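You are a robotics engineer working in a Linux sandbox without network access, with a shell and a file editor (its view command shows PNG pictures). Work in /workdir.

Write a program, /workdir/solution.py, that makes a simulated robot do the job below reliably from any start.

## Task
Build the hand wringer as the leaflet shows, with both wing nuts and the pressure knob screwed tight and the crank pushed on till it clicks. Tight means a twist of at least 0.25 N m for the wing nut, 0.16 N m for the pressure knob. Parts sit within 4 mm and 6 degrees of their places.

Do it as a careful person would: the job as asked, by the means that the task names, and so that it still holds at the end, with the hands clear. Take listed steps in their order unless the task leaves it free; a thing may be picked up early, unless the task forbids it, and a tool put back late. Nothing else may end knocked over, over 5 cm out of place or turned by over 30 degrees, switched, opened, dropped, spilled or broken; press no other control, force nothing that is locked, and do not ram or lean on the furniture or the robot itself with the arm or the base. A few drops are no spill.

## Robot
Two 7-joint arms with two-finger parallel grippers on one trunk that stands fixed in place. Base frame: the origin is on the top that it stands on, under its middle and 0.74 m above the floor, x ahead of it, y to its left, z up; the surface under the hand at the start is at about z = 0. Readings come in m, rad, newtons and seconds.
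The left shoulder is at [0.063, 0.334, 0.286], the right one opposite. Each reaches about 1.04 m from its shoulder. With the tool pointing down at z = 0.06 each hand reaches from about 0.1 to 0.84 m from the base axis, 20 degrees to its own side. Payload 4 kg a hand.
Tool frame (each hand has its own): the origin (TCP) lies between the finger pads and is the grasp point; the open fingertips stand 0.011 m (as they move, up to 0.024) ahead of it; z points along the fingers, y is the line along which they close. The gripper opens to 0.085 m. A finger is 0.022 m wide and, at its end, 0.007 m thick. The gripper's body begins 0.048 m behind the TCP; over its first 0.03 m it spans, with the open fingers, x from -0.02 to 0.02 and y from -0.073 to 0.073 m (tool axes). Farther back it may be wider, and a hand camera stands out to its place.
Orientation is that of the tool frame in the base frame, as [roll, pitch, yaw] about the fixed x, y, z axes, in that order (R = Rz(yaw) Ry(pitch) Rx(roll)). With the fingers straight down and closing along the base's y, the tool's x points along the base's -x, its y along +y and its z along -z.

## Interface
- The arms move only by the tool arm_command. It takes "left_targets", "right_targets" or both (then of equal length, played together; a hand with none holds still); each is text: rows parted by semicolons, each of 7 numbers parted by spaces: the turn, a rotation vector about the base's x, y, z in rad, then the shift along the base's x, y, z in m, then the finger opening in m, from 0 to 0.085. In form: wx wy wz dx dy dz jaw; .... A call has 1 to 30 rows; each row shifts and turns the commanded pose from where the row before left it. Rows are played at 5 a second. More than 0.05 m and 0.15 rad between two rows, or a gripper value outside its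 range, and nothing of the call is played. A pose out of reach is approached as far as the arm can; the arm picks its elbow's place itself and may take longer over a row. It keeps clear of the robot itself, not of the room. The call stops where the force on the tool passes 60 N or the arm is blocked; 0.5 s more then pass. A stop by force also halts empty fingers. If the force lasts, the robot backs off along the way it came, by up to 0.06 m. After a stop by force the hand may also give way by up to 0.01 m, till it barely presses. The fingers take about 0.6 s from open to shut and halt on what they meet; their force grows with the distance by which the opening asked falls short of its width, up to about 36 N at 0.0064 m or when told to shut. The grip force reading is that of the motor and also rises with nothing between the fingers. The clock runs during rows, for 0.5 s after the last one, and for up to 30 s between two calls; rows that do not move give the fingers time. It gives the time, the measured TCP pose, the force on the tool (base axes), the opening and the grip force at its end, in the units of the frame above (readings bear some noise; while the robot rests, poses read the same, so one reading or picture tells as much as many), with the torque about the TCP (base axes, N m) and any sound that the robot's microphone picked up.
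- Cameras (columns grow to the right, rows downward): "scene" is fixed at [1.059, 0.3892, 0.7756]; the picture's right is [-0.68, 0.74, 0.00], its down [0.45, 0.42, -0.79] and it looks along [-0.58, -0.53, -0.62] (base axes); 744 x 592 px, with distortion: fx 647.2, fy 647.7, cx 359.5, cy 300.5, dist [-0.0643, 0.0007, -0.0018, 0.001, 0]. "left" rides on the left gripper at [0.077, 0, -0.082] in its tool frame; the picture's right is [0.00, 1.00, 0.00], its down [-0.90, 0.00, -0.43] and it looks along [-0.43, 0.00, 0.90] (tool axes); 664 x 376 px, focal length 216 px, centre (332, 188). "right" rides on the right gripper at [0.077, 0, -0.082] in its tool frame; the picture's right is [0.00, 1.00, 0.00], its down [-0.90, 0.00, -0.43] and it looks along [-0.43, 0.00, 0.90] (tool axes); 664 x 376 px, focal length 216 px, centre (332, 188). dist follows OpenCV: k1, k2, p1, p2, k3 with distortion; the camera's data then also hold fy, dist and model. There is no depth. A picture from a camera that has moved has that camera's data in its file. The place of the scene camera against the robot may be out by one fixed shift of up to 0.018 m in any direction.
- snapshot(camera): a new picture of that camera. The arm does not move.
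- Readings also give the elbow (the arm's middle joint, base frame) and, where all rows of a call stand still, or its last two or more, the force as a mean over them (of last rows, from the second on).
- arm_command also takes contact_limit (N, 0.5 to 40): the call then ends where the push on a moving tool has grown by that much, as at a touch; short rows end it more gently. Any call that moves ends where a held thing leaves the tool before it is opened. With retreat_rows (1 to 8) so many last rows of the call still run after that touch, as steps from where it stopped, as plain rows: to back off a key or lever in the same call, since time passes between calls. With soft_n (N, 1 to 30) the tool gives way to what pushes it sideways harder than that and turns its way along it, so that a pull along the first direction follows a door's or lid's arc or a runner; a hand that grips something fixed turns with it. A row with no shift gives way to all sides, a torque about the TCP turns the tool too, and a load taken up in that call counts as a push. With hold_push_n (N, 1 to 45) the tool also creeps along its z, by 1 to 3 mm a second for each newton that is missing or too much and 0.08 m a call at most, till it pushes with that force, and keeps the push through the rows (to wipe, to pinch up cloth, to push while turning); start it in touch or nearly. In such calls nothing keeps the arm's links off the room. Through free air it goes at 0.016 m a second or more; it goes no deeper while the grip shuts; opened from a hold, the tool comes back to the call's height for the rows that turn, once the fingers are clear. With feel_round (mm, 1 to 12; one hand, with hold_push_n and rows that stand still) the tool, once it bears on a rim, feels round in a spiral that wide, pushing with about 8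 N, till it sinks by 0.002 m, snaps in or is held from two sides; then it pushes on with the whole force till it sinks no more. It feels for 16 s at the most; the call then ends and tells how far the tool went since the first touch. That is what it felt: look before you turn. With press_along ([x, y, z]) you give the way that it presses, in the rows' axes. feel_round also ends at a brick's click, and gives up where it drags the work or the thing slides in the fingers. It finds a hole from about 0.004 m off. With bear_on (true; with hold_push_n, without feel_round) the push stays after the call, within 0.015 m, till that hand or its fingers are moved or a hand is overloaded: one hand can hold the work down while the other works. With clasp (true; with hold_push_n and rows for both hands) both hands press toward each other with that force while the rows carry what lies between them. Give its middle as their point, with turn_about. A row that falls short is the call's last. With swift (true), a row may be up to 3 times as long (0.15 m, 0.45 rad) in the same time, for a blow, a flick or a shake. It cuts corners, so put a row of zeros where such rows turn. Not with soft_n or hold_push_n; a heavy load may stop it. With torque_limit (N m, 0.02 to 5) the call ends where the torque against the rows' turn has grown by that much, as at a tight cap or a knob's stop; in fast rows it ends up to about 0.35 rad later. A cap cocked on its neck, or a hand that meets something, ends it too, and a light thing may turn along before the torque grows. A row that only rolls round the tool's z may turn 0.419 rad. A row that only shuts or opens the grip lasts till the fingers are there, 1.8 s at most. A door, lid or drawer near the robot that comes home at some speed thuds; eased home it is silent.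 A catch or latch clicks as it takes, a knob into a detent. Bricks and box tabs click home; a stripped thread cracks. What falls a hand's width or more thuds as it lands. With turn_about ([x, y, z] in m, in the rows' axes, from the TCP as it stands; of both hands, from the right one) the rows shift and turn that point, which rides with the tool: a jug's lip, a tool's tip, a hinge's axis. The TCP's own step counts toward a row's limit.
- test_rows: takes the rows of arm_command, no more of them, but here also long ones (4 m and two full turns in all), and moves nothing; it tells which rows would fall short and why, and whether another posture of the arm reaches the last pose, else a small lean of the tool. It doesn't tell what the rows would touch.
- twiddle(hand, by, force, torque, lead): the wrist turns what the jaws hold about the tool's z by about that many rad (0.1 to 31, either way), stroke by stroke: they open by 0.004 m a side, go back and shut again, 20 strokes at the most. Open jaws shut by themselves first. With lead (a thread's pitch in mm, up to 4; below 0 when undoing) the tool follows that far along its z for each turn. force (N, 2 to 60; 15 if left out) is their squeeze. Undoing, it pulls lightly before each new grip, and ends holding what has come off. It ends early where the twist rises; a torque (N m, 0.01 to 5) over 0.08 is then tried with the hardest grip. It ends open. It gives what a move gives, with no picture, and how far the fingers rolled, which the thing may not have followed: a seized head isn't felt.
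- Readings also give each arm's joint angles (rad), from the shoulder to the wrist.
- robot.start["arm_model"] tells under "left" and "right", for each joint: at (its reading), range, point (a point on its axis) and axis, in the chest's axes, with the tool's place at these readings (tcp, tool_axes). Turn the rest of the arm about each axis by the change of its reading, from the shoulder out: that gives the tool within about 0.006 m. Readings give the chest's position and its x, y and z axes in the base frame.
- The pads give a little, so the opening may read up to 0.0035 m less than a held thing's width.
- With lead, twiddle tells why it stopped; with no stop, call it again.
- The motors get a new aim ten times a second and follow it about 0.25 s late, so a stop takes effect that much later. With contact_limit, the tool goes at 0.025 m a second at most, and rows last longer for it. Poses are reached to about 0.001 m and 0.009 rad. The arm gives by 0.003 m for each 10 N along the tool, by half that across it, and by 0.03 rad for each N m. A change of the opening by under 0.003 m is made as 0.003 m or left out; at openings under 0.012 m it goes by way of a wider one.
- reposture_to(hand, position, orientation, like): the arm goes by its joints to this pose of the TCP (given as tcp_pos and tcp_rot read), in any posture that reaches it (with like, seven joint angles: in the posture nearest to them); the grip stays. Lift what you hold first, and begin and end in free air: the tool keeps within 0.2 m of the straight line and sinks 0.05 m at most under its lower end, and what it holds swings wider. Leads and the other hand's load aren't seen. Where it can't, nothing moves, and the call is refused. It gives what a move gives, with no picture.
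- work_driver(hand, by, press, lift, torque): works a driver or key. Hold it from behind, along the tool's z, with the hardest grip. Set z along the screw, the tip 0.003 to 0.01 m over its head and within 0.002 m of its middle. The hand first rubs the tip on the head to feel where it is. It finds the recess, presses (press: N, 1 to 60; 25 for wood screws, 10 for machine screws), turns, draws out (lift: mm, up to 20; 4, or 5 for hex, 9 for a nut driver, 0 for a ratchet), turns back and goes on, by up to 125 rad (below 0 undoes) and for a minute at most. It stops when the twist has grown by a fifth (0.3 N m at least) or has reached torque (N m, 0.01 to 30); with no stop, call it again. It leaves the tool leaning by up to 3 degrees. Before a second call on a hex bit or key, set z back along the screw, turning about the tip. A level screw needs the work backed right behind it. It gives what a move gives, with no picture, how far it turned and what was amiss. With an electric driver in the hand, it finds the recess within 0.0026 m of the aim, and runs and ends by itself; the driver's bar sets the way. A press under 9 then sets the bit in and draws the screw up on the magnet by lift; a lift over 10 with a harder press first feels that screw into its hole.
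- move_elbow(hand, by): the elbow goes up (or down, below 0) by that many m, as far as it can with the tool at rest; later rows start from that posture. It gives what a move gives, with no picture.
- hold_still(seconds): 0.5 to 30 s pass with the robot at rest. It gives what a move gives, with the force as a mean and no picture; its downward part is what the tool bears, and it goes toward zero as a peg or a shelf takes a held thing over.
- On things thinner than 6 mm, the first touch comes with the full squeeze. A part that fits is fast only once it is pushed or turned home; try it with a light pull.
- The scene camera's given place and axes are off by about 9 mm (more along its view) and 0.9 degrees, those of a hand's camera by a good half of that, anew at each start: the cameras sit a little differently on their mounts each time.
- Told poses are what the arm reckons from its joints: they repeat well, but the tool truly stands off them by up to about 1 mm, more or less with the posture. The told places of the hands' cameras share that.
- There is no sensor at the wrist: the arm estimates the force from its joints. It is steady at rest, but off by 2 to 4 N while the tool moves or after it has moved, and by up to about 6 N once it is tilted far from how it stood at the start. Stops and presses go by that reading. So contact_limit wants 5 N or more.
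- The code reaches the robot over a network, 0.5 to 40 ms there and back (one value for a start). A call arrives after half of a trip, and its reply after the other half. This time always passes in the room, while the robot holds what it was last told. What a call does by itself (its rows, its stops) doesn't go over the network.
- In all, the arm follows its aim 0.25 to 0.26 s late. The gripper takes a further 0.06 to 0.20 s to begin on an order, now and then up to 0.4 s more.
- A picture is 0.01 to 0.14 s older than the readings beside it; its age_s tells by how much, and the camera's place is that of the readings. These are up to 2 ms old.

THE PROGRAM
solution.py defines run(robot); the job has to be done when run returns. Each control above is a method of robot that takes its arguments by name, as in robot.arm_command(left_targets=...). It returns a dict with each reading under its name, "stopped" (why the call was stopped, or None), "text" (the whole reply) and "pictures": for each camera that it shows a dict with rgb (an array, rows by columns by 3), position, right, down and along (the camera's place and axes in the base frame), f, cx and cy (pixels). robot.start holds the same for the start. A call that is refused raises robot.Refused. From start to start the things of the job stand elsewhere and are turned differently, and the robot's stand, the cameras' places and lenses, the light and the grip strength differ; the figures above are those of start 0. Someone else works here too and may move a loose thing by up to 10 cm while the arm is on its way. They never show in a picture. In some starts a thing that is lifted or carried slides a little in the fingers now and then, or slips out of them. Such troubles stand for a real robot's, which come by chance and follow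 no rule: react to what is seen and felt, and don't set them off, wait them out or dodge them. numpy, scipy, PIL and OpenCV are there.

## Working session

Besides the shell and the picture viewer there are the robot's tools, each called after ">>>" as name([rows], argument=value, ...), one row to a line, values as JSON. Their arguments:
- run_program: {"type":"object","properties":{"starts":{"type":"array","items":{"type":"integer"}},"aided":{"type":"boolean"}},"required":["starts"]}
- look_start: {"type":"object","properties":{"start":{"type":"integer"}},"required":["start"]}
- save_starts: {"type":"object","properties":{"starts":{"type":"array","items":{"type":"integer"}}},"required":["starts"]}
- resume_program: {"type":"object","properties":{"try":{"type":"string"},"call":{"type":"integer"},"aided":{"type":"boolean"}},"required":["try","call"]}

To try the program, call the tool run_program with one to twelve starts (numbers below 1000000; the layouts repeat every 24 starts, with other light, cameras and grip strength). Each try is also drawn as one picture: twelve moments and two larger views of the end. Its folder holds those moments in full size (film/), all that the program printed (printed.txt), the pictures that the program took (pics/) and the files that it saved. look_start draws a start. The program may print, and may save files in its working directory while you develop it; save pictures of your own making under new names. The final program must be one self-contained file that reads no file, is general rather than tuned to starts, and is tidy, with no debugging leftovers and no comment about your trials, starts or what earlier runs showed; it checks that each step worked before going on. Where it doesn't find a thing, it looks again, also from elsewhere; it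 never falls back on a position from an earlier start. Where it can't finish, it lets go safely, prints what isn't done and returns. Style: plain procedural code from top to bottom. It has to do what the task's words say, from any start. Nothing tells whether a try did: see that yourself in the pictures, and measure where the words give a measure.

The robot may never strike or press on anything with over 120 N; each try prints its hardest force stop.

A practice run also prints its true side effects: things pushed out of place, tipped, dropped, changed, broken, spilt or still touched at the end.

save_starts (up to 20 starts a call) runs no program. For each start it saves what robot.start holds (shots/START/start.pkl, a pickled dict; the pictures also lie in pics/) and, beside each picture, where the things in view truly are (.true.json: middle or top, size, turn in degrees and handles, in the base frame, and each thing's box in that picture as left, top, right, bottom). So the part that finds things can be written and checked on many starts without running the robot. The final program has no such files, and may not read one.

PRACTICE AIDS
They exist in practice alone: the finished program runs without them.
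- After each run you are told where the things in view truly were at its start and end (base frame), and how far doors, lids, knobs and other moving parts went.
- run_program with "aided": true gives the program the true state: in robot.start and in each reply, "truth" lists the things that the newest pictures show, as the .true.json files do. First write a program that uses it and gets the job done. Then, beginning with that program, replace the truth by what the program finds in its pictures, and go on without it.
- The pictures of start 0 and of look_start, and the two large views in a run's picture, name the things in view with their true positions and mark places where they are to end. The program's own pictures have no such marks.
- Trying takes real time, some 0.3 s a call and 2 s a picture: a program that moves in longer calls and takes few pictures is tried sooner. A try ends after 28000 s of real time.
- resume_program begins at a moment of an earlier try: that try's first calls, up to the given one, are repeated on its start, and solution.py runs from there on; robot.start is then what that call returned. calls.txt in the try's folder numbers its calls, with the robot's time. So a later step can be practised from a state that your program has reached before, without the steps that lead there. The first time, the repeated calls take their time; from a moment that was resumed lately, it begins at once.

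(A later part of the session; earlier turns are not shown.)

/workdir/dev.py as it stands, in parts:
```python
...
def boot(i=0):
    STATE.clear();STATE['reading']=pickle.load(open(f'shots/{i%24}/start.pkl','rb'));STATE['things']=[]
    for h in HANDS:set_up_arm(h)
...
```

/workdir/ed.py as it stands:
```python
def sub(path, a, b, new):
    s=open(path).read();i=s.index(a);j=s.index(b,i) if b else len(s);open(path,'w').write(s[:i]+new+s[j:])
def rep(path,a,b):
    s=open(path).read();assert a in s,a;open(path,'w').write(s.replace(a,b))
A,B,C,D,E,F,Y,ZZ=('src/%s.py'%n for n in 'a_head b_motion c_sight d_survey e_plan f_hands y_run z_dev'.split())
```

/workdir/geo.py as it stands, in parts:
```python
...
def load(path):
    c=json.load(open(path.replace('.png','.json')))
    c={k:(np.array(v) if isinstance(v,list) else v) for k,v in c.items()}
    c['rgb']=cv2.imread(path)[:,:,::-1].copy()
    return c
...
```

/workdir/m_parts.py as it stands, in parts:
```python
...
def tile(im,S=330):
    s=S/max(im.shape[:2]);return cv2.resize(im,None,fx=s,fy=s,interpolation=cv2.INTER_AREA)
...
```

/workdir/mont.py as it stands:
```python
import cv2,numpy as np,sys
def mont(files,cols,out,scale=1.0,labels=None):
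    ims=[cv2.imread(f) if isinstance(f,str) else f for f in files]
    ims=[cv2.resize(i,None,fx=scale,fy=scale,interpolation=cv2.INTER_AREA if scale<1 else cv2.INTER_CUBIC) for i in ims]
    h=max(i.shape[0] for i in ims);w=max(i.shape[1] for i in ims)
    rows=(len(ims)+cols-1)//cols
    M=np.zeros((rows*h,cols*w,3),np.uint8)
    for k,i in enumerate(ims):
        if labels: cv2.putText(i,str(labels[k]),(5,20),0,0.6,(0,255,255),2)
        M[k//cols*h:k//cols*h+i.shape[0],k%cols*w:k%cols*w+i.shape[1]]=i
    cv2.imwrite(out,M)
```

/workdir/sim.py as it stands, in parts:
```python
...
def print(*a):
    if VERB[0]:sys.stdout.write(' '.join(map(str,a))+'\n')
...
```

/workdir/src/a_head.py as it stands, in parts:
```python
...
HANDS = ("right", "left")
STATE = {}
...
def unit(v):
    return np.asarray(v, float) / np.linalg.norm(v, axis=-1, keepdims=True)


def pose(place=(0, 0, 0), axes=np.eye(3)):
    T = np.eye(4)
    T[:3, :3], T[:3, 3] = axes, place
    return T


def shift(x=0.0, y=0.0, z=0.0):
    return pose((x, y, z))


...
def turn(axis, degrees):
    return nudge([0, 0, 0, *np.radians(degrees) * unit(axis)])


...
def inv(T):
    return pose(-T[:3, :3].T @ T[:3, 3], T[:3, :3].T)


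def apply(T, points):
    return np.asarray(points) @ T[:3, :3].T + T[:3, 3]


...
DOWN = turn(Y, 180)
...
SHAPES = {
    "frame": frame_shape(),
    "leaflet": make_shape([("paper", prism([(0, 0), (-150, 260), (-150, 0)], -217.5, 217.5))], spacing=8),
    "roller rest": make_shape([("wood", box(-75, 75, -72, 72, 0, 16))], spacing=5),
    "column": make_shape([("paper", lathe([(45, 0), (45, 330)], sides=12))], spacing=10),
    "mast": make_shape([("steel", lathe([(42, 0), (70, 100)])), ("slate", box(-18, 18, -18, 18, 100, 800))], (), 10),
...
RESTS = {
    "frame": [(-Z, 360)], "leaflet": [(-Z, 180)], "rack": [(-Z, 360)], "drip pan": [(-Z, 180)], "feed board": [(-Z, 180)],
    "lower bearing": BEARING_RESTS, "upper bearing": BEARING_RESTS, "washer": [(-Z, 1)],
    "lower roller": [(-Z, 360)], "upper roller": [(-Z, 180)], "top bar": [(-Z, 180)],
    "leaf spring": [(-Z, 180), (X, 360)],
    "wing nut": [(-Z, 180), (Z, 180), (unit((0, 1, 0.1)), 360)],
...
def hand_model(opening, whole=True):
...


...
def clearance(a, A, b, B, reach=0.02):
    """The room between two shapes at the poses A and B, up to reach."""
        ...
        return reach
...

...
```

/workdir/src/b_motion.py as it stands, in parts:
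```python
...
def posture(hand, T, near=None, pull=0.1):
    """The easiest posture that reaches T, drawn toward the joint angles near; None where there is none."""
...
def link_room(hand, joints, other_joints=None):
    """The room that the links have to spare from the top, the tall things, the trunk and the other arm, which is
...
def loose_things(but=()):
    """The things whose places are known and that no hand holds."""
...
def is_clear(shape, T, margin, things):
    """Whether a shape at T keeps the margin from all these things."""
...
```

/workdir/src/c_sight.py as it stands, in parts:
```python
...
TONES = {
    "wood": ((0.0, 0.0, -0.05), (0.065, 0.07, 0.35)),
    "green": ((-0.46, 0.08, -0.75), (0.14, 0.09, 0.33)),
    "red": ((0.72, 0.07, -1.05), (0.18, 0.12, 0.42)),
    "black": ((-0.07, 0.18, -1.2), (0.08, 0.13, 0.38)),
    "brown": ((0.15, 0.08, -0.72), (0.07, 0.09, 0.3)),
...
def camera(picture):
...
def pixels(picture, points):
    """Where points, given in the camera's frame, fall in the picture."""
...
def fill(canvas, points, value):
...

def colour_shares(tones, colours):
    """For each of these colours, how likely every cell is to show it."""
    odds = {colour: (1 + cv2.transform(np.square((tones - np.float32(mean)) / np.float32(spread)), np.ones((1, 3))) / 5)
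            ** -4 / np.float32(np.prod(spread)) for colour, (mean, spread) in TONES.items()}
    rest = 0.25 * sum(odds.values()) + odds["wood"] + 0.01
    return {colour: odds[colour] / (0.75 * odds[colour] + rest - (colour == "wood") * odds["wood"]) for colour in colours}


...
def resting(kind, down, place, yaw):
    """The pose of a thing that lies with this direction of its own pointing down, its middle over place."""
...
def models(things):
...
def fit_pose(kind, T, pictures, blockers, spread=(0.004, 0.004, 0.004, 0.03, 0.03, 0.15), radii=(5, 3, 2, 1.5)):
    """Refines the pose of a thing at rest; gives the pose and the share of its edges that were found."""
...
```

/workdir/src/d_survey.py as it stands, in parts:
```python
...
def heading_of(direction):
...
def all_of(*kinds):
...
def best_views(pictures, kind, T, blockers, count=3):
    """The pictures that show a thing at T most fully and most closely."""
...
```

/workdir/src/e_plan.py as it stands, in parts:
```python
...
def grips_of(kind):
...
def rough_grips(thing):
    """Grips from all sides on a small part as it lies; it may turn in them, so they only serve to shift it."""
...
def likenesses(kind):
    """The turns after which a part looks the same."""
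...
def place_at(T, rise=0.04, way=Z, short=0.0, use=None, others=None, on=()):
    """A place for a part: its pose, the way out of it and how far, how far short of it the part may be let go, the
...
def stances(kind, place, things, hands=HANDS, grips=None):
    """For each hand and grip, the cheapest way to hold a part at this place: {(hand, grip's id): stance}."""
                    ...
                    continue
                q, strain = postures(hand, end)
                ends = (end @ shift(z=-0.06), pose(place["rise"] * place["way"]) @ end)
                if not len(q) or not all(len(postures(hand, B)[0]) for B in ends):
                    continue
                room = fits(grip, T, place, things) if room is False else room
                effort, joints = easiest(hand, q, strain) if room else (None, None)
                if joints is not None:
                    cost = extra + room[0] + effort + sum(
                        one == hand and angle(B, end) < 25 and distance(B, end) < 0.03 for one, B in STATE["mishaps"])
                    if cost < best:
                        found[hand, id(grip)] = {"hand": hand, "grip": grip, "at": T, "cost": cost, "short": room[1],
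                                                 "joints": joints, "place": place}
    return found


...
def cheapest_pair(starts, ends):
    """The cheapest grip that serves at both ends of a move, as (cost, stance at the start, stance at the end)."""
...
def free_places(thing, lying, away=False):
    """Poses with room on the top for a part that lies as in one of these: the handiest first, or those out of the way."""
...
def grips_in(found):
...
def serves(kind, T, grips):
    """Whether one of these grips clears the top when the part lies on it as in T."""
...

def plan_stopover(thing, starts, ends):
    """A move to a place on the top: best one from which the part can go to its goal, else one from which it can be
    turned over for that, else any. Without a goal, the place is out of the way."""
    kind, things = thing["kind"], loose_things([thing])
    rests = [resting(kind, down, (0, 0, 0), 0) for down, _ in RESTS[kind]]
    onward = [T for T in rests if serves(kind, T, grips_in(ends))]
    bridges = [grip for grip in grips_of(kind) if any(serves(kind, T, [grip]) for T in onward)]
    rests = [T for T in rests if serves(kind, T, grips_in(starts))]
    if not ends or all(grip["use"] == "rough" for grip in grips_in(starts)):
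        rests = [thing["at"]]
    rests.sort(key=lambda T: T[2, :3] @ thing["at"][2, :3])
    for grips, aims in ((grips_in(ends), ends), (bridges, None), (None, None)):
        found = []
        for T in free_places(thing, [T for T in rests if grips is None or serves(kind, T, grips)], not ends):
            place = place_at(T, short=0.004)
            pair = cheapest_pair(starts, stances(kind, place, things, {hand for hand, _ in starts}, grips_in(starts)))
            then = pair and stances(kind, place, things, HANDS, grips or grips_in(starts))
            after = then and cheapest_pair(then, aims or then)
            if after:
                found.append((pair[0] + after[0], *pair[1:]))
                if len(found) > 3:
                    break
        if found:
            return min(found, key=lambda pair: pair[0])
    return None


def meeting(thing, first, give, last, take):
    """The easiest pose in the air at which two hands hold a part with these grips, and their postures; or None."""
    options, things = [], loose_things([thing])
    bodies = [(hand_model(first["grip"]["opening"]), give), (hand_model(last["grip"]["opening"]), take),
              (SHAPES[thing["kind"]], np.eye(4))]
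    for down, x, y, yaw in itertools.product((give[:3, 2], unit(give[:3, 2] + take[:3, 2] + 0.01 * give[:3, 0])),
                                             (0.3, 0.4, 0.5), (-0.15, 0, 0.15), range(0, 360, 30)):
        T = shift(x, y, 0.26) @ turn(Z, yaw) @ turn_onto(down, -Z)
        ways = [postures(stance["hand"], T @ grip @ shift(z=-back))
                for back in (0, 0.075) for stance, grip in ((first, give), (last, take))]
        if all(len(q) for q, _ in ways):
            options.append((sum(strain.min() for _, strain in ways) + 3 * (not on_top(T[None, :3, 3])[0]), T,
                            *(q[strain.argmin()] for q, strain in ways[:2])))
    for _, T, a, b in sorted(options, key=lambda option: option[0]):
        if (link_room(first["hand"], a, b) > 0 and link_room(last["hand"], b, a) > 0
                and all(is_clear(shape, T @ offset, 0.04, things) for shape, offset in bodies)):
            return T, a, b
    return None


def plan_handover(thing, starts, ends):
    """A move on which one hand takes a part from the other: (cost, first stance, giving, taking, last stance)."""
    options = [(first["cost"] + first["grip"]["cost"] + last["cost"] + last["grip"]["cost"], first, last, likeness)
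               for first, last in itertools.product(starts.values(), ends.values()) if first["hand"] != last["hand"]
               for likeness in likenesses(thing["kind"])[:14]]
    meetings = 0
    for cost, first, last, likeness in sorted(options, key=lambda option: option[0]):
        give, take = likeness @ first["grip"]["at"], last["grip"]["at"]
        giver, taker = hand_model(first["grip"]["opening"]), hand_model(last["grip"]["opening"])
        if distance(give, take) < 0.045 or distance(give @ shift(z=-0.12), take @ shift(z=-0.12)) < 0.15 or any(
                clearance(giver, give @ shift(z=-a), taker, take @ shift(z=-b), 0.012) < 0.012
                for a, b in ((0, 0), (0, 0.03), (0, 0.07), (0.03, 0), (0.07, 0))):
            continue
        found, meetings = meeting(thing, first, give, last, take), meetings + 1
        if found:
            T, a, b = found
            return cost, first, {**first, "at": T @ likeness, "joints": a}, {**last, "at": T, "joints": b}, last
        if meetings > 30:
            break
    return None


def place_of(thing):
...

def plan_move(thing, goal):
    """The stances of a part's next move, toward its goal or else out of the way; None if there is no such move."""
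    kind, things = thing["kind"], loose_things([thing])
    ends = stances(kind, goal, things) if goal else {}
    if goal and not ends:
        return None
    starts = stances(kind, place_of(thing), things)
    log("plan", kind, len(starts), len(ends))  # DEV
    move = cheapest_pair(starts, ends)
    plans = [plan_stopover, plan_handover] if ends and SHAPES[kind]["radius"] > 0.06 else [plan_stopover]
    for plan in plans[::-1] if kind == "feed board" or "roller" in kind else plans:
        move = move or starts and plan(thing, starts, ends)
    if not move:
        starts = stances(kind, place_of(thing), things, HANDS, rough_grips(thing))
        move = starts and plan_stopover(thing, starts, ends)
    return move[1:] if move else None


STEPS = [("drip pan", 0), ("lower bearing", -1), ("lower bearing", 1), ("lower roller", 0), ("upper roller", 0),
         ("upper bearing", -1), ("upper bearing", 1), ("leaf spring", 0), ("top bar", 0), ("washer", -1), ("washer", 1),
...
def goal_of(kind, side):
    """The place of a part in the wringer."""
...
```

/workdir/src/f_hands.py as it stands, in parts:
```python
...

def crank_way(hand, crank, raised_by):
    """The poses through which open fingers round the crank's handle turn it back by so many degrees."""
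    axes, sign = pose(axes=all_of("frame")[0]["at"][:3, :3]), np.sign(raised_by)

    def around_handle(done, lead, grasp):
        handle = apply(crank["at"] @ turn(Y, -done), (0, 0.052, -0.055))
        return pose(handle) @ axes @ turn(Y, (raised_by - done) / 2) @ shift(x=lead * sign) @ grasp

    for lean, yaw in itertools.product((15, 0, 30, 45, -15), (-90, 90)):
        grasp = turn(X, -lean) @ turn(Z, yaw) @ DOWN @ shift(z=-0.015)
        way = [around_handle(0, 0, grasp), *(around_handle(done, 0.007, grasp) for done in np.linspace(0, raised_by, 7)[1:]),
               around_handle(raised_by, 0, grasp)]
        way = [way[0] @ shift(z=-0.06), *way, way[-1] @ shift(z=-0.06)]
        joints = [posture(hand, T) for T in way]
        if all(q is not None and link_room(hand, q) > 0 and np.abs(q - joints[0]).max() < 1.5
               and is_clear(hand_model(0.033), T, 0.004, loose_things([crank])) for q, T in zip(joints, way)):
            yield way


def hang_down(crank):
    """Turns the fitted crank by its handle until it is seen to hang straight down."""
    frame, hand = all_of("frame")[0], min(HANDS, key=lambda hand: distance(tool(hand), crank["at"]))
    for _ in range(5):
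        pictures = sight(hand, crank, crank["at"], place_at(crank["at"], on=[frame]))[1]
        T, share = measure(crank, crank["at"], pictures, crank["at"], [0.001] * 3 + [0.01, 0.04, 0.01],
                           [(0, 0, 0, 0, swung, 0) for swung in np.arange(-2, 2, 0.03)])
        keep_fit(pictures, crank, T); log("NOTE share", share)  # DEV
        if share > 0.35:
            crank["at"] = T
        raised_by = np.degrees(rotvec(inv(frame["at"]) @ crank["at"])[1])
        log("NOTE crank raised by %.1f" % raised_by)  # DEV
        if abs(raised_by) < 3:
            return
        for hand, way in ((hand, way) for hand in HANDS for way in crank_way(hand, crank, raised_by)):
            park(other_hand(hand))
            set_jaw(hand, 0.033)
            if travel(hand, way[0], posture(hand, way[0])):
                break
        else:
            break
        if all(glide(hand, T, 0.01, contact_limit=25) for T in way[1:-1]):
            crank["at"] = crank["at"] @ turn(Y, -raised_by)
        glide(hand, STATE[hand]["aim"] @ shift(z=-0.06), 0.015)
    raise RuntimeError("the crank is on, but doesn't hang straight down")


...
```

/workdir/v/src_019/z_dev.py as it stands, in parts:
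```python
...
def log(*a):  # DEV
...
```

```bash
cd /workdir; sleep 60; tail -n +21 v/all1.txt; V=1 timeout 230 python3 -u sim.py 019_start51:100 > v/s2.txt 2>&1 &  V=1 timeout 200 python3 -u sim.py 020_start64:101 > v/s1.txt 2>&1; wait; grep -B8 -m2 "^TROUBLE" v/s2.txt | cut -c1-200; awk '/plan crank/,0' v/s1.txt | cut -c1-200 | tail -14
```

```text
    upper bearing x4 31s 
    FATAL crank: the crank is on, but doesn't hang straight down
020_start62:101 sim 1153 cpu 119 
    FATAL wing nut: the wing nut couldn't be brought to its place
    wing nut x12 18s 
020_start70 sim 1034 cpu 66 
route right [array([ 0.18 , -0.064,  0.119]), array([ 0.196, -0.08 ,  0.125])] [ 0.196 -0.08   0.075]
plan upper bearing 144 232
PLAN upper bearing [('left', 0.0, 0.0), ('left', 8.5, 0.024)]  [-1.  0. -0.] [28.743  0.    13.   ] 
route right [array([ 0.239, -0.08 ,  0.234]), array([ 0.28 , -0.535,  0.36 ])] [ 0.28  -0.535  0.36 ]
route left [array([0.284, 0.534, 0.36 ]), array([ 0.18 , -0.046,  0.118])] [ 0.18  -0.046  0.118]
route left [array([ 0.18 , -0.046,  0.118]), array([ 0.18 , -0.08 ,  0.107])] [ 0.18  -0.08   0.107]
route right [array([ 0.28 , -0.535,  0.36 ]), array([ 0.28 , -0.535,  0.36 ])] [ 0.28  -0.535  0.36 ]
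Trying again: the left hand found no way to its goal.
TROUBLE the left hand found no way to its goal
--
route right [array([ 0.264, -0.08 ,  0.181]), array([ 0.096, -0.08 ,  0.181])] [ 0.096 -0.08   0.181]
plan upper bearing 144 232
PLAN upper bearing [('left', 0.0, 0.0), ('left', 8.5, 0.024)]  [-1.  0. -0.] [28.743  0.    13.   ] 
route right [array([ 0.096, -0.08 ,  0.181]), array([ 0.28 , -0.535,  0.36 ])] [ 0.28  -0.535  0.36 ]
route left [array([0.284, 0.534, 0.36 ]), array([ 0.18 , -0.046,  0.118])] [ 0.18  -0.046  0.118]
route left [array([ 0.18 , -0.046,  0.118]), array([ 0.18 , -0.08 ,  0.107])] [ 0.18  -0.08   0.107]
route right [array([ 0.28 , -0.535,  0.36 ]), array([ 0.28 , -0.535,  0.36 ])] [ 0.28  -0.535  0.36 ]
Trying again: the left hand found no way to its goal.
TROUBLE the left hand found no way to its goal
route right [array([0.337, 0.234, 0.127]), array([0.344, 0.221, 0.09 ])] [0.344 0.221 0.09 ]
plan crank 32 88
PLAN crank [('right', 0.2, 0.0), ('right', 1.7, 0.0)]  [-0.951 -0.309  0.   ] [16.237 27.276  0.   ] 
route right [array([0.344, 0.221, 0.09 ]), array([0.341, 0.164, 0.127])] [0.341 0.164 0.127]
route right [array([0.341, 0.164, 0.127]), array([0.284, 0.163, 0.086])] [0.284 0.163 0.086]
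route right [array([0.288, 0.145, 0.119]), array([ 0.275, -0.09 ,  0.144])] [ 0.275 -0.09   0.094]
route left [array([0.284, 0.534, 0.36 ]), array([ 0.398, -0.028,  0.178])] [ 0.398 -0.028  0.178]
route left [array([ 0.398, -0.028,  0.178]), array([ 0.398, -0.053,  0.178])] [ 0.398 -0.053  0.178]
route left [array([ 0.398, -0.053,  0.178]), array([ 0.398, -0.053,  0.178])] [ 0.398 -0.053  0.178]
NOTE share 0.9
NOTE crank raised by -90.0
020_start64:101 sim 1250 cpu 96 
    upper bearing x4 30s 
    FATAL crank: the crank is on, but doesn't hang straight down
```

```bash
cd /workdir; python3 - <<'E'
import cv2,numpy as np
a=[cv2.imread('v/sim_%s.png'%n)[60:480,300:1000] for n in('019_start51_100','020_start64_101')]
cv2.imwrite('v/a.png',np.hstack(a))
E
cat > t22.py <<'E'
exec(open('dev.py').read())
boot(51);STATE.update(pickle.load(open('v/sim_019_start51_100.pkl','rb')))
kind='upper bearing'
t=[x for x in all_of(kind) if not x.get('fitted')][0];side=-1 if len([x for x in all_of(kind) if x.get('fitted')])==0 else 1
g=goal_of(kind,side);st=plan_move(t,g);print(side,[(s['hand'],s['cost'],s['joints'],link_room(s['hand'],s['joints'])) for s in st])
s=st[0];end=s['at']@s['grip']['at'];print(end)
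for back in(0,.06):
    q=posture(s['hand'],end@shift(z=-back),s['joints'],100);print(q,link_room(s['hand'],q))
E
python3 t22.py
```

```text
1 [('left', np.float64(4.03670829713592), array([ 1.297,  0.656,  0.   ,  1.904, -0.   ,  0.582, -1.167]), 0.035), ('left', np.float64(12.452039946143296), array([2.184, 1.457, 0.828, 1.503, 0.78 , 1.025, 0.684]), np.float64(0.012105616464434227))]
[[ 0.992 -0.13  -0.     0.18 ]
 [-0.13  -0.992  0.    -0.08 ]
 [ 0.     0.    -1.     0.047]
 [ 0.     0.     0.     1.   ]]
[ 1.297  0.656  0.     1.904 -0.     0.582 -1.167] 0.035
[ 1.297  0.538  0.     1.856 -0.     0.748 -1.167] 0.035
```

View /workdir/v/a.png

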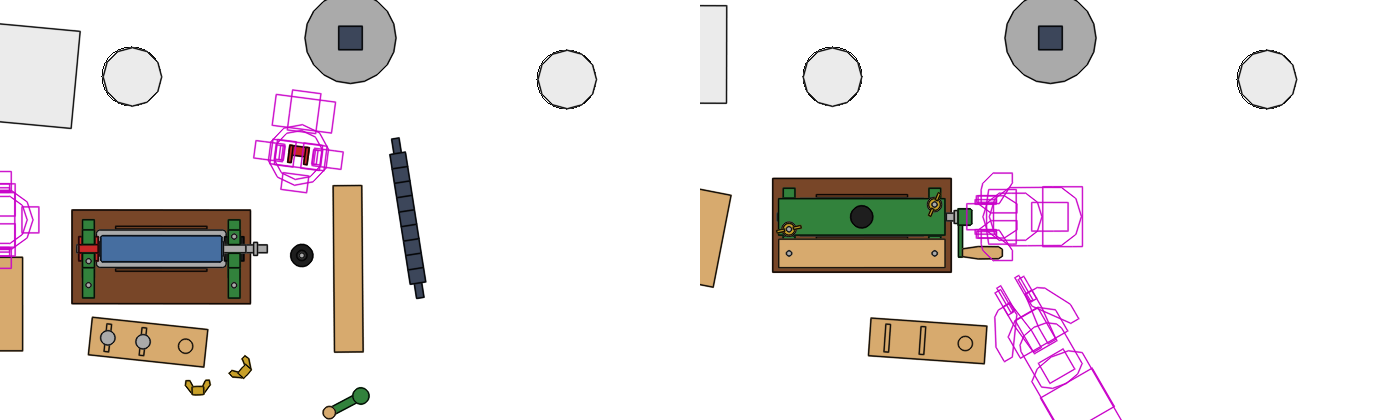

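```bash
cd /workdir; cat > t22.py <<'E'
exec(open('dev.py').read())
boot(64);STATE.update(pickle.load(open('v/sim_020_start64_101.pkl','rb')))
crank=all_of('crank')[0]
src=open('src/f_hands.py').read();src=src[src.index('def crank_way'):src.index('def hang_down')]
src=src.replace('        if all(q is not None','        print(hand,lean,yaw,["n" if q is None else "l" if link_room(hand,q)<=0 else "j" if joints[0] is not None and np.abs(q-joints[0]).max()>=1.5 else "c" if not is_clear(hand_model(0.033), T, 0.004, loose_things([crank])) else "." for q,T in zip(joints,way)])\n        if all(q is not None')
exec(src)
for h in HANDS:list(crank_way(h,crank,-90))
E
python3 t22.py | tr -d "',"
```

```text
right 15 -90 [l l . . . . . . . .]
right 15 90 [l l . . . . l j j j]
right 0 -90 [n n n . . . . . . .]
right 0 90 [n n n c c c c l l c]
right 30 -90 [l . . . . . . . . .]
right 30 90 [l . . . . l l j j j]
right 45 -90 [l . . . . . . . . .]
right 45 90 [l . . . . l l j j j]
right -15 -90 [n n n n n n n c c c]
right -15 90 [n n n n n n n c c c]
left 15 -90 [l l . . . . l l j j]
left 15 90 [l l . . . . l l j j]
left 0 -90 [l l l . . . j j j j]
left 0 90 [l l l c c c c c c c]
left 30 -90 [n . . . . . . . . .]
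left 30 90 [n . . . . . . . . .]
left 45 -90 [n n n n n . . . . .]
left 45 90 [n n n n n . . . . .]
left -15 -90 [l l l c c l l j j j]
left -15 90 [l l l c c c c c c c]
```

```bash
cd /workdir; cp -r src v/src_0931; cat > e.py <<'E'
from ed import *
sub(E,'def plan_stopover(','def meeting(','''def plan_stopover(thing, starts, lying, grips, ends=None, passed=False, away=False):
    """A move to a free place on the top, where the part lies in one of these ways and can be taken with one of these
    grips, and brought to one of the ends if there are any; on the way it may be passed to the other hand."""
    kind, things, found = thing["kind"], loose_things([thing]), []
    for T in free_places(thing, [T for T in lying if not grips or serves(kind, T, grips)], away) if starts else ():
        place = place_at(T, short=0.004)
        here = stances(kind, place, things, HANDS, grips if passed else grips_in(starts))
        move = plan_handover(thing, starts, here) if passed else cheapest_pair(starts, here)
        then = move and (stances(kind, place, things, HANDS, grips) if grips else here)
        after = then and cheapest_pair(then, ends or then)
        if after:
            found.append((move[0] + after[0], *move[1:]))
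        if len(found) > 3 or passed and here:
            break
    return min(found, key=lambda move: move[0], default=None)


''')
rep(E,'''clearance(giver, give @ shift(z=-a), taker, take @ shift(z=-b), 0.012) < 0.012''','''clearance(giver, give @ shift(z=-a), taker, take @ shift(z=-b), room) < room''')
rep(E,'''    meetings = 0
''','''    meetings, room = 0, min(0.012, SHAPES[thing["kind"]]["radius"] / 5)
''')
sub(E,'def plan_move(',None,'''def moves(thing, starts, ends):
    """Plans for a part's next move, the most direct first; None stands for each that can't be made."""
    kind = thing["kind"]
    if starts and ends:
        least = min(stance["cost"] for stance in ends.values())
        handy = {key: stance for key, stance in ends.items() if stance["cost"] < least + 5}
        yield cheapest_pair(starts, handy)
        if kind == "feed board" or "roller" in kind:
            yield plan_handover(thing, starts, handy)
        rests = [resting(kind, down, (0, 0, 0), 0) for down, _ in RESTS[kind]]
        onward = [T for T in rests if serves(kind, T, grips_in(handy))]
        rests = [T for T in rests if serves(kind, T, grips_in(starts))]
        yield plan_stopover(thing, starts, rests, grips_in(handy), handy)
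        yield cheapest_pair(starts, ends)
        bridges = [grip for grip in grips_of(kind) if any(serves(kind, T, [grip]) for T in onward)]
        yield bridges and plan_stopover(thing, starts, rests, bridges)
        yield plan_stopover(thing, starts, onward, bridges, passed=True)
    yield plan_stopover(thing, starts, [thing["at"]], [], away=not ends)
    rough = stances(kind, place_of(thing), loose_things([thing]), HANDS, rough_grips(thing))
    yield plan_stopover(thing, rough, [thing["at"]], [], away=not ends)


def plan_move(thing, goal):
    """The stances of a part's next move, toward its goal or else out of the way; None if there is no such move."""
    kind, things = thing["kind"], loose_things([thing])
    ends = stances(kind, goal, things) if goal else {}
    if goal and not ends:
        return None
    starts = stances(kind, place_of(thing), things)
    log("plan", kind, len(starts), len(ends))  # DEV
    return next((move[1:] for move in moves(thing, starts, ends) if move), None)


'''+open(E).read()[open(E).read().index('STEPS = ['):])
rep(E,'cost = extra + room[0] + effort + sum(','cost = extra + room[0] + effort + 1.5 * sum(')
rep(F,'''    def around_handle(done, lead, grasp):
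        handle = apply(crank["at"] @ turn(Y, -done), (0, 0.052, -0.055))
        return pose(handle) @ axes @ turn(Y, (raised_by - done) / 2) @ shift(x=lead * sign) @ grasp

    for lean, yaw in itertools.product((15, 0, 30, 45, -15), (-90, 90)):
        grasp = turn(X, -lean) @ turn(Z, yaw) @ DOWN @ shift(z=-0.015)
        way = [around_handle(0, 0, grasp), *(around_handle(done, 0.007, grasp) for done in np.linspace(0, raised_by, 7)[1:]),
               around_handle(raised_by, 0, grasp)]
''','''    for share, lean, yaw in itertools.product((0.5, 0.35), (15, 0, 30, 45, -15), (-90, 90)):
        grasp = turn(X, -lean) @ turn(Z, yaw) @ DOWN @ shift(z=-0.015)
        way = [pose(apply(crank["at"] @ turn(Y, -done), (0, 0.052, -0.055))) @ axes @ turn(Y, share * (raised_by - done))
               @ shift(x=lead * sign) @ grasp
               for done, lead in zip(raised_by * np.array([0, 1, 2, 3, 4, 5, 6, 6]) / 6, [0] + [0.007] * 6 + [0])]
''')
# colour odds, drawn scene
rep(C,'''def colour_shares(tones, colours):
    """For each of these colours, how likely every cell is to show it."""
    odds = {colour: (1 + cv2.transform(np.square((tones - np.float32(mean)) / np.float32(spread)), np.ones((1, 3))) / 5)
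            ** -4 / np.float32(np.prod(spread)) for colour, (mean, spread) in TONES.items()}
''','''def colour_odds(tones):
    """For each colour, how well every cell's tones agree with it."""
    return {colour: (1 + cv2.transform(np.square((tones - np.float32(mean)) / np.float32(spread)), np.ones((1, 3))) / 5)
            ** -4 / np.float32(np.prod(spread)) for colour, (mean, spread) in TONES.items()}


def colour_shares(tones, colours):
    """For each of these colours, how likely every cell is to show it."""
    odds = colour_odds(tones)
''')
E
python3 e.py; cat > src/d_tumble.py <<'E'


# ---------------------------------------------------------------- finding a part that lies anyhow

def expected_view(picture, things):
    """The depth and the colour that each pixel would have if there were only the hands, these things and the top."""
    size = picture["rgb"].shape[:2]
    rays = np.dstack([*np.indices(size)[::-1], np.ones(size)]) @ np.linalg.inv(picture["lens"]).T
    depths, colours = np.full(size, 9, np.float32), np.full(size, "wood", "U8")
    for shape, T in picture["hands"] + models(things):
        C = inv(T) @ camera(picture)
        for faces, corners, colour in zip(shape["planes"], shape["corners"], shape["colours"]):
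            covered, points = np.zeros(size, np.uint8), apply(inv(C), corners)
            if points[:, 2].max() > 0.01:
                fill(covered, pixels(picture, points), 1)
            where = np.nonzero(covered)
            rate = rays[where] @ (faces[:, :3] @ C[:3, :3]).T
            depth = np.where(rate < 0, (faces[:, :3] @ C[:3, 3] + faces[:, 3]) / -rate.clip(None, -1e-9), 0).max(1)
            nearer = depth < depths[where]
            where = where[0][nearer], where[1][nearer]
            depths[where], colours[where] = depth[nearer], colour
    return depths, colours


def evidence(kind, pictures, things, grid):
    """How much the pictures speak for a part at each point of a grid: its colours show there where others should."""
    total = 0
    for picture in pictures:
        depths, colours = expected_view(picture, things)
        odds = colour_odds(picture["tones"])
        ours = np.max([odds[colour] for colour in set(SHAPES[kind]["colours"])], 0)
        theirs = np.max([odds[colour] * cv2.dilate(np.float32(colours == colour), np.ones((3, 3))) for colour in odds], 0)
        gain = (ours - theirs) / (ours + theirs + 1)
        points = np.float32(apply(inv(camera(picture)), grid.reshape(len(grid), -1, 3)))
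        gains, depths = (cv2.remap(values, np.float32(pixels(picture, points)), None, cv2.INTER_NEAREST)
                         for values in (np.minimum(gain, 1.5 * gain), depths))
        total = total + gains * (points[..., 2] < depths + 0.002)
    return total.reshape(grid.shape[:3]) / len(pictures)


def likely_poses(shape, volume, corner, cell):
    """Poses at which a shape gathers the most of a volume's evidence, as (mean evidence, pose), the best first."""
    chance = np.random.default_rng(0)
    inside = (shape["at"] - 0.0008 * (shape["n1"] + shape["n2"]) - shape["middle"]) / cell
    inside = inside[chance.choice(len(inside), 150, p=shape["length"] / shape["length"].sum())]
    levers = np.linalg.norm(np.cross(inside[:, None], np.eye(3)), axis=2).max(0)
    volume = np.pad(volume, 1, constant_values=-1)

    def worth(turns, middles):
        cells = np.rint(inside @ turns.as_matrix().transpose(0, 2, 1) + middles[:, None]).astype(int)
        return volume.take(np.ravel_multi_index(cells.T, volume.shape, "clip")).mean(0)

    seeds = np.argwhere(volume >= min(0.6 * volume.max(), volume.max()))
    turns = Rotation.from_quat(chance.normal(size=(30000, 4)))
    middles = chance.choice(seeds, len(turns)) - turns.apply(chance.choice(inside, len(turns)))
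    for count, step in zip(np.geomspace(1500, 150, 30).astype(int), np.geomspace(0.008, 0.0007, 30) / cell):
        scores = worth(turns, middles).reshape(8, -1)
        best = scores.argmax(0) * scores.shape[1] + np.arange(scores.shape[1])
        best = np.tile(best[scores.max(0).argsort()[::-1][:count]], 8)
        noise = chance.normal(0, step, (len(best), 6)) * (np.arange(len(best)) >= count)[:, None]
        turns, middles = turns[best] * Rotation.from_rotvec(noise[:, 3:] / levers), middles[best] + 0.6 * noise[:, :3]
    return [(score, pose(corner + (middle - 1) * cell, axes) @ pose(-shape["middle"]))
            for score, middle, axes in zip(worth(turns, middles)[:count], middles, turns.as_matrix())]


def way_out(thing):
    """The place of a part that lies among other things, with a straight way on which it comes free of them."""
    shape, things, axes = SHAPES[thing["kind"]], loose_things([thing]), all_of("frame")[0]["at"][:3, :3]
    for way in unit(np.array([Z, Z + X, Z - X, Z + Y, Z - Y, Z + 4 * X, Z - 4 * X]) @ axes.T):
        for rise in np.arange(0.01, 0.2, 0.01):
            T = pose(rise * way) @ thing["at"]
            if not is_clear(shape, T, -0.002, things):
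                break
            if rise > 0.035 and is_clear(shape, T, 0.008, things):
                return place_at(thing["at"], rise, way)
    return place_at(thing["at"])


def find_tumbled(thing, pictures, middle):
    """Seeks a part in any pose near middle, on or against other things too; tells whether it was found."""
    kind, shape, things = thing["kind"], SHAPES[thing["kind"]], loose_things([thing])
    cell, half = (0.0025, 0.17) if shape["radius"] < 0.06 else (0.0035, 0.26)
    corner = np.array([middle[0] - half, middle[1] - half, 0])
    grid = corner + cell * np.moveaxis(np.indices((int(2 * half / cell),) * 2 + (int(0.25 / cell),)), 0, -1)
    starts = []
    for score, T in likely_poses(shape, evidence(kind, pictures, things, grid), corner, cell):
        if len(starts) < 10 and not any(np.abs(apply(T - other @ likeness, shape["box"])).max() < 0.008
                                        for _, other in starts for likeness in likenesses(kind)):
            starts.append((score, T))
    found = []
    for score, start in starts:
        tip = min(0.003 / shape["radius"], 0.15)
        T, share = fit_pose(kind, start, best_views(pictures, kind, start, things, 4) or pictures, things,
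                            [0.003] * 3 + [tip] * 3, (4, 3, 2, 2, 1.5))
        log("    tumbled", kind, apply(T, shape["middle"]), T[2, :3], "%.0f" % heading_of(T[:3, 0]), "score %.2f share %.2f" % (score, share))  # DEV
        if score > 0.12 and share > 0.33 and is_clear(shape, T, -0.004, things):
            found.append((score + share, T))
    if found:
        thing.update(at=max(found, key=lambda one: one[0])[1], lost=False)
        thing["place"] = way_out(thing)
    return bool(found)
E
grep -E "^picture|TROUBLE" runs/020_start56/log.txt | cut -c1-22 | tail -16 | tr '\n' ' '; grep -E "^picture|TROUBLE" runs/020_start62/log.txt | cut -c1-22 | grep -A12 "TROUBLE the top" | tr '\n' ' '
```

```text
picture 17 left cam-ai picture 18 right cam-a picture 19 right cam-a picture 20 left cam-ai picture 21 right cam-a TROUBLE the drip pan s picture 22 right cam-a picture 23 right cam-a picture 24 right cam-a picture 25 right cam-a picture 26 right cam-a picture 27 right cam-a picture 28 left cam-ai picture 29 left cam-ai picture 30 left cam-ai picture 31 left cam-ai TROUBLE the top bar sl picture 78 right cam-a picture 79 right cam-a picture 80 right cam-a picture 81 right cam-a picture 82 right cam-a picture 83 right cam-a picture 84 right cam-a picture 85 right cam-a picture 86 right cam-a picture 87 right cam-a picture 88 left cam-ai picture 89 right cam-a 
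```

```bash
cd /workdir; ls; wc src/*; cat build.sh; cat psim.sh; ls runs | tail -30
```

```text
build.sh
c0.py
dev.py
e.py
e1.py
e2.py
e3.py
ed.py
errs.py
exp.sh
f1.pkl
f1.py
f2.pkl
f2.py
f3.pkl
f3.py
f4.pkl
f4.py
f5.py
fit0.py
geo.py
lib0.py
m_frame.py
m_parts.py
mont.py
old_head.py
pics
psim.sh
runs
shots
show.sh
sim.py
solution.py
src
stack.py
start0
t1.py
t10.py
t11.py
t12.py
t13.py
t14.py
t15.py
t16.py
t17.py
t18.py
t19.py
t2.py
t20.py
t21.py
t22.py
t3.py
t4.py
t5.py
t6.py
t7.py
t8.py
t9.py
tr.py
v
x0.py
x1.py
zoom.py
   305   2034  14771 src/a_head.py
   294   1902  15291 src/b_motion.py
   365   2538  19506 src/c_sight.py
   268   1665  13113 src/d_survey.py
   101    704   6113 src/d_tumble.py
   334   2672  19304 src/e_plan.py
   480   2841  23469 src/f_hands.py
    40    137   1340 src/y_run.py
    49    463   3493 src/z_dev.py
  2236  14956 116400 total
#!/bin/bash
# build.sh [final | path/to/Sxx.pkl]
cd /workdir
if [ "$1" = final ]; then cat src/[a-y]_*.py | grep -v '# DEV$' | sed 's/# FINAL //' > solution.py; else cat src/*.py > solution.py; fi
if [ -f "$1" ]; then python3 -c "
import pickle;b=open('$1','rb').read();print('call',pickle.loads(b)['calls']);open('solution.py','a').write('RESUME = %r\n'%b)"; fi
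python3 -c "import ast;ast.parse(open('solution.py').read())" && wc -l solution.py
#!/bin/bash
# psim.sh names... -> runs the kinematic sim two at a time
export OMP_NUM_THREADS=1 OPENBLAS_NUM_THREADS=1
printf '%s\n' "$@" | xargs -P2 -I{} sh -c 'timeout 900 python3 sim.py {} 2>&1 | tail -12 | cut -c1-240'
009_start0
010_start0
011_start0
012_start0
013_start0
014_start0
015_start0
016_start0
017_start0
018_start0
019_start48
019_start49
019_start50
019_start51
019_start52
019_start53
019_start54
019_start55
020_start56
020_start57
020_start58
020_start59
020_start60
020_start61
020_start62
020_start64
020_start66
020_start67
020_start70
020_start71
```

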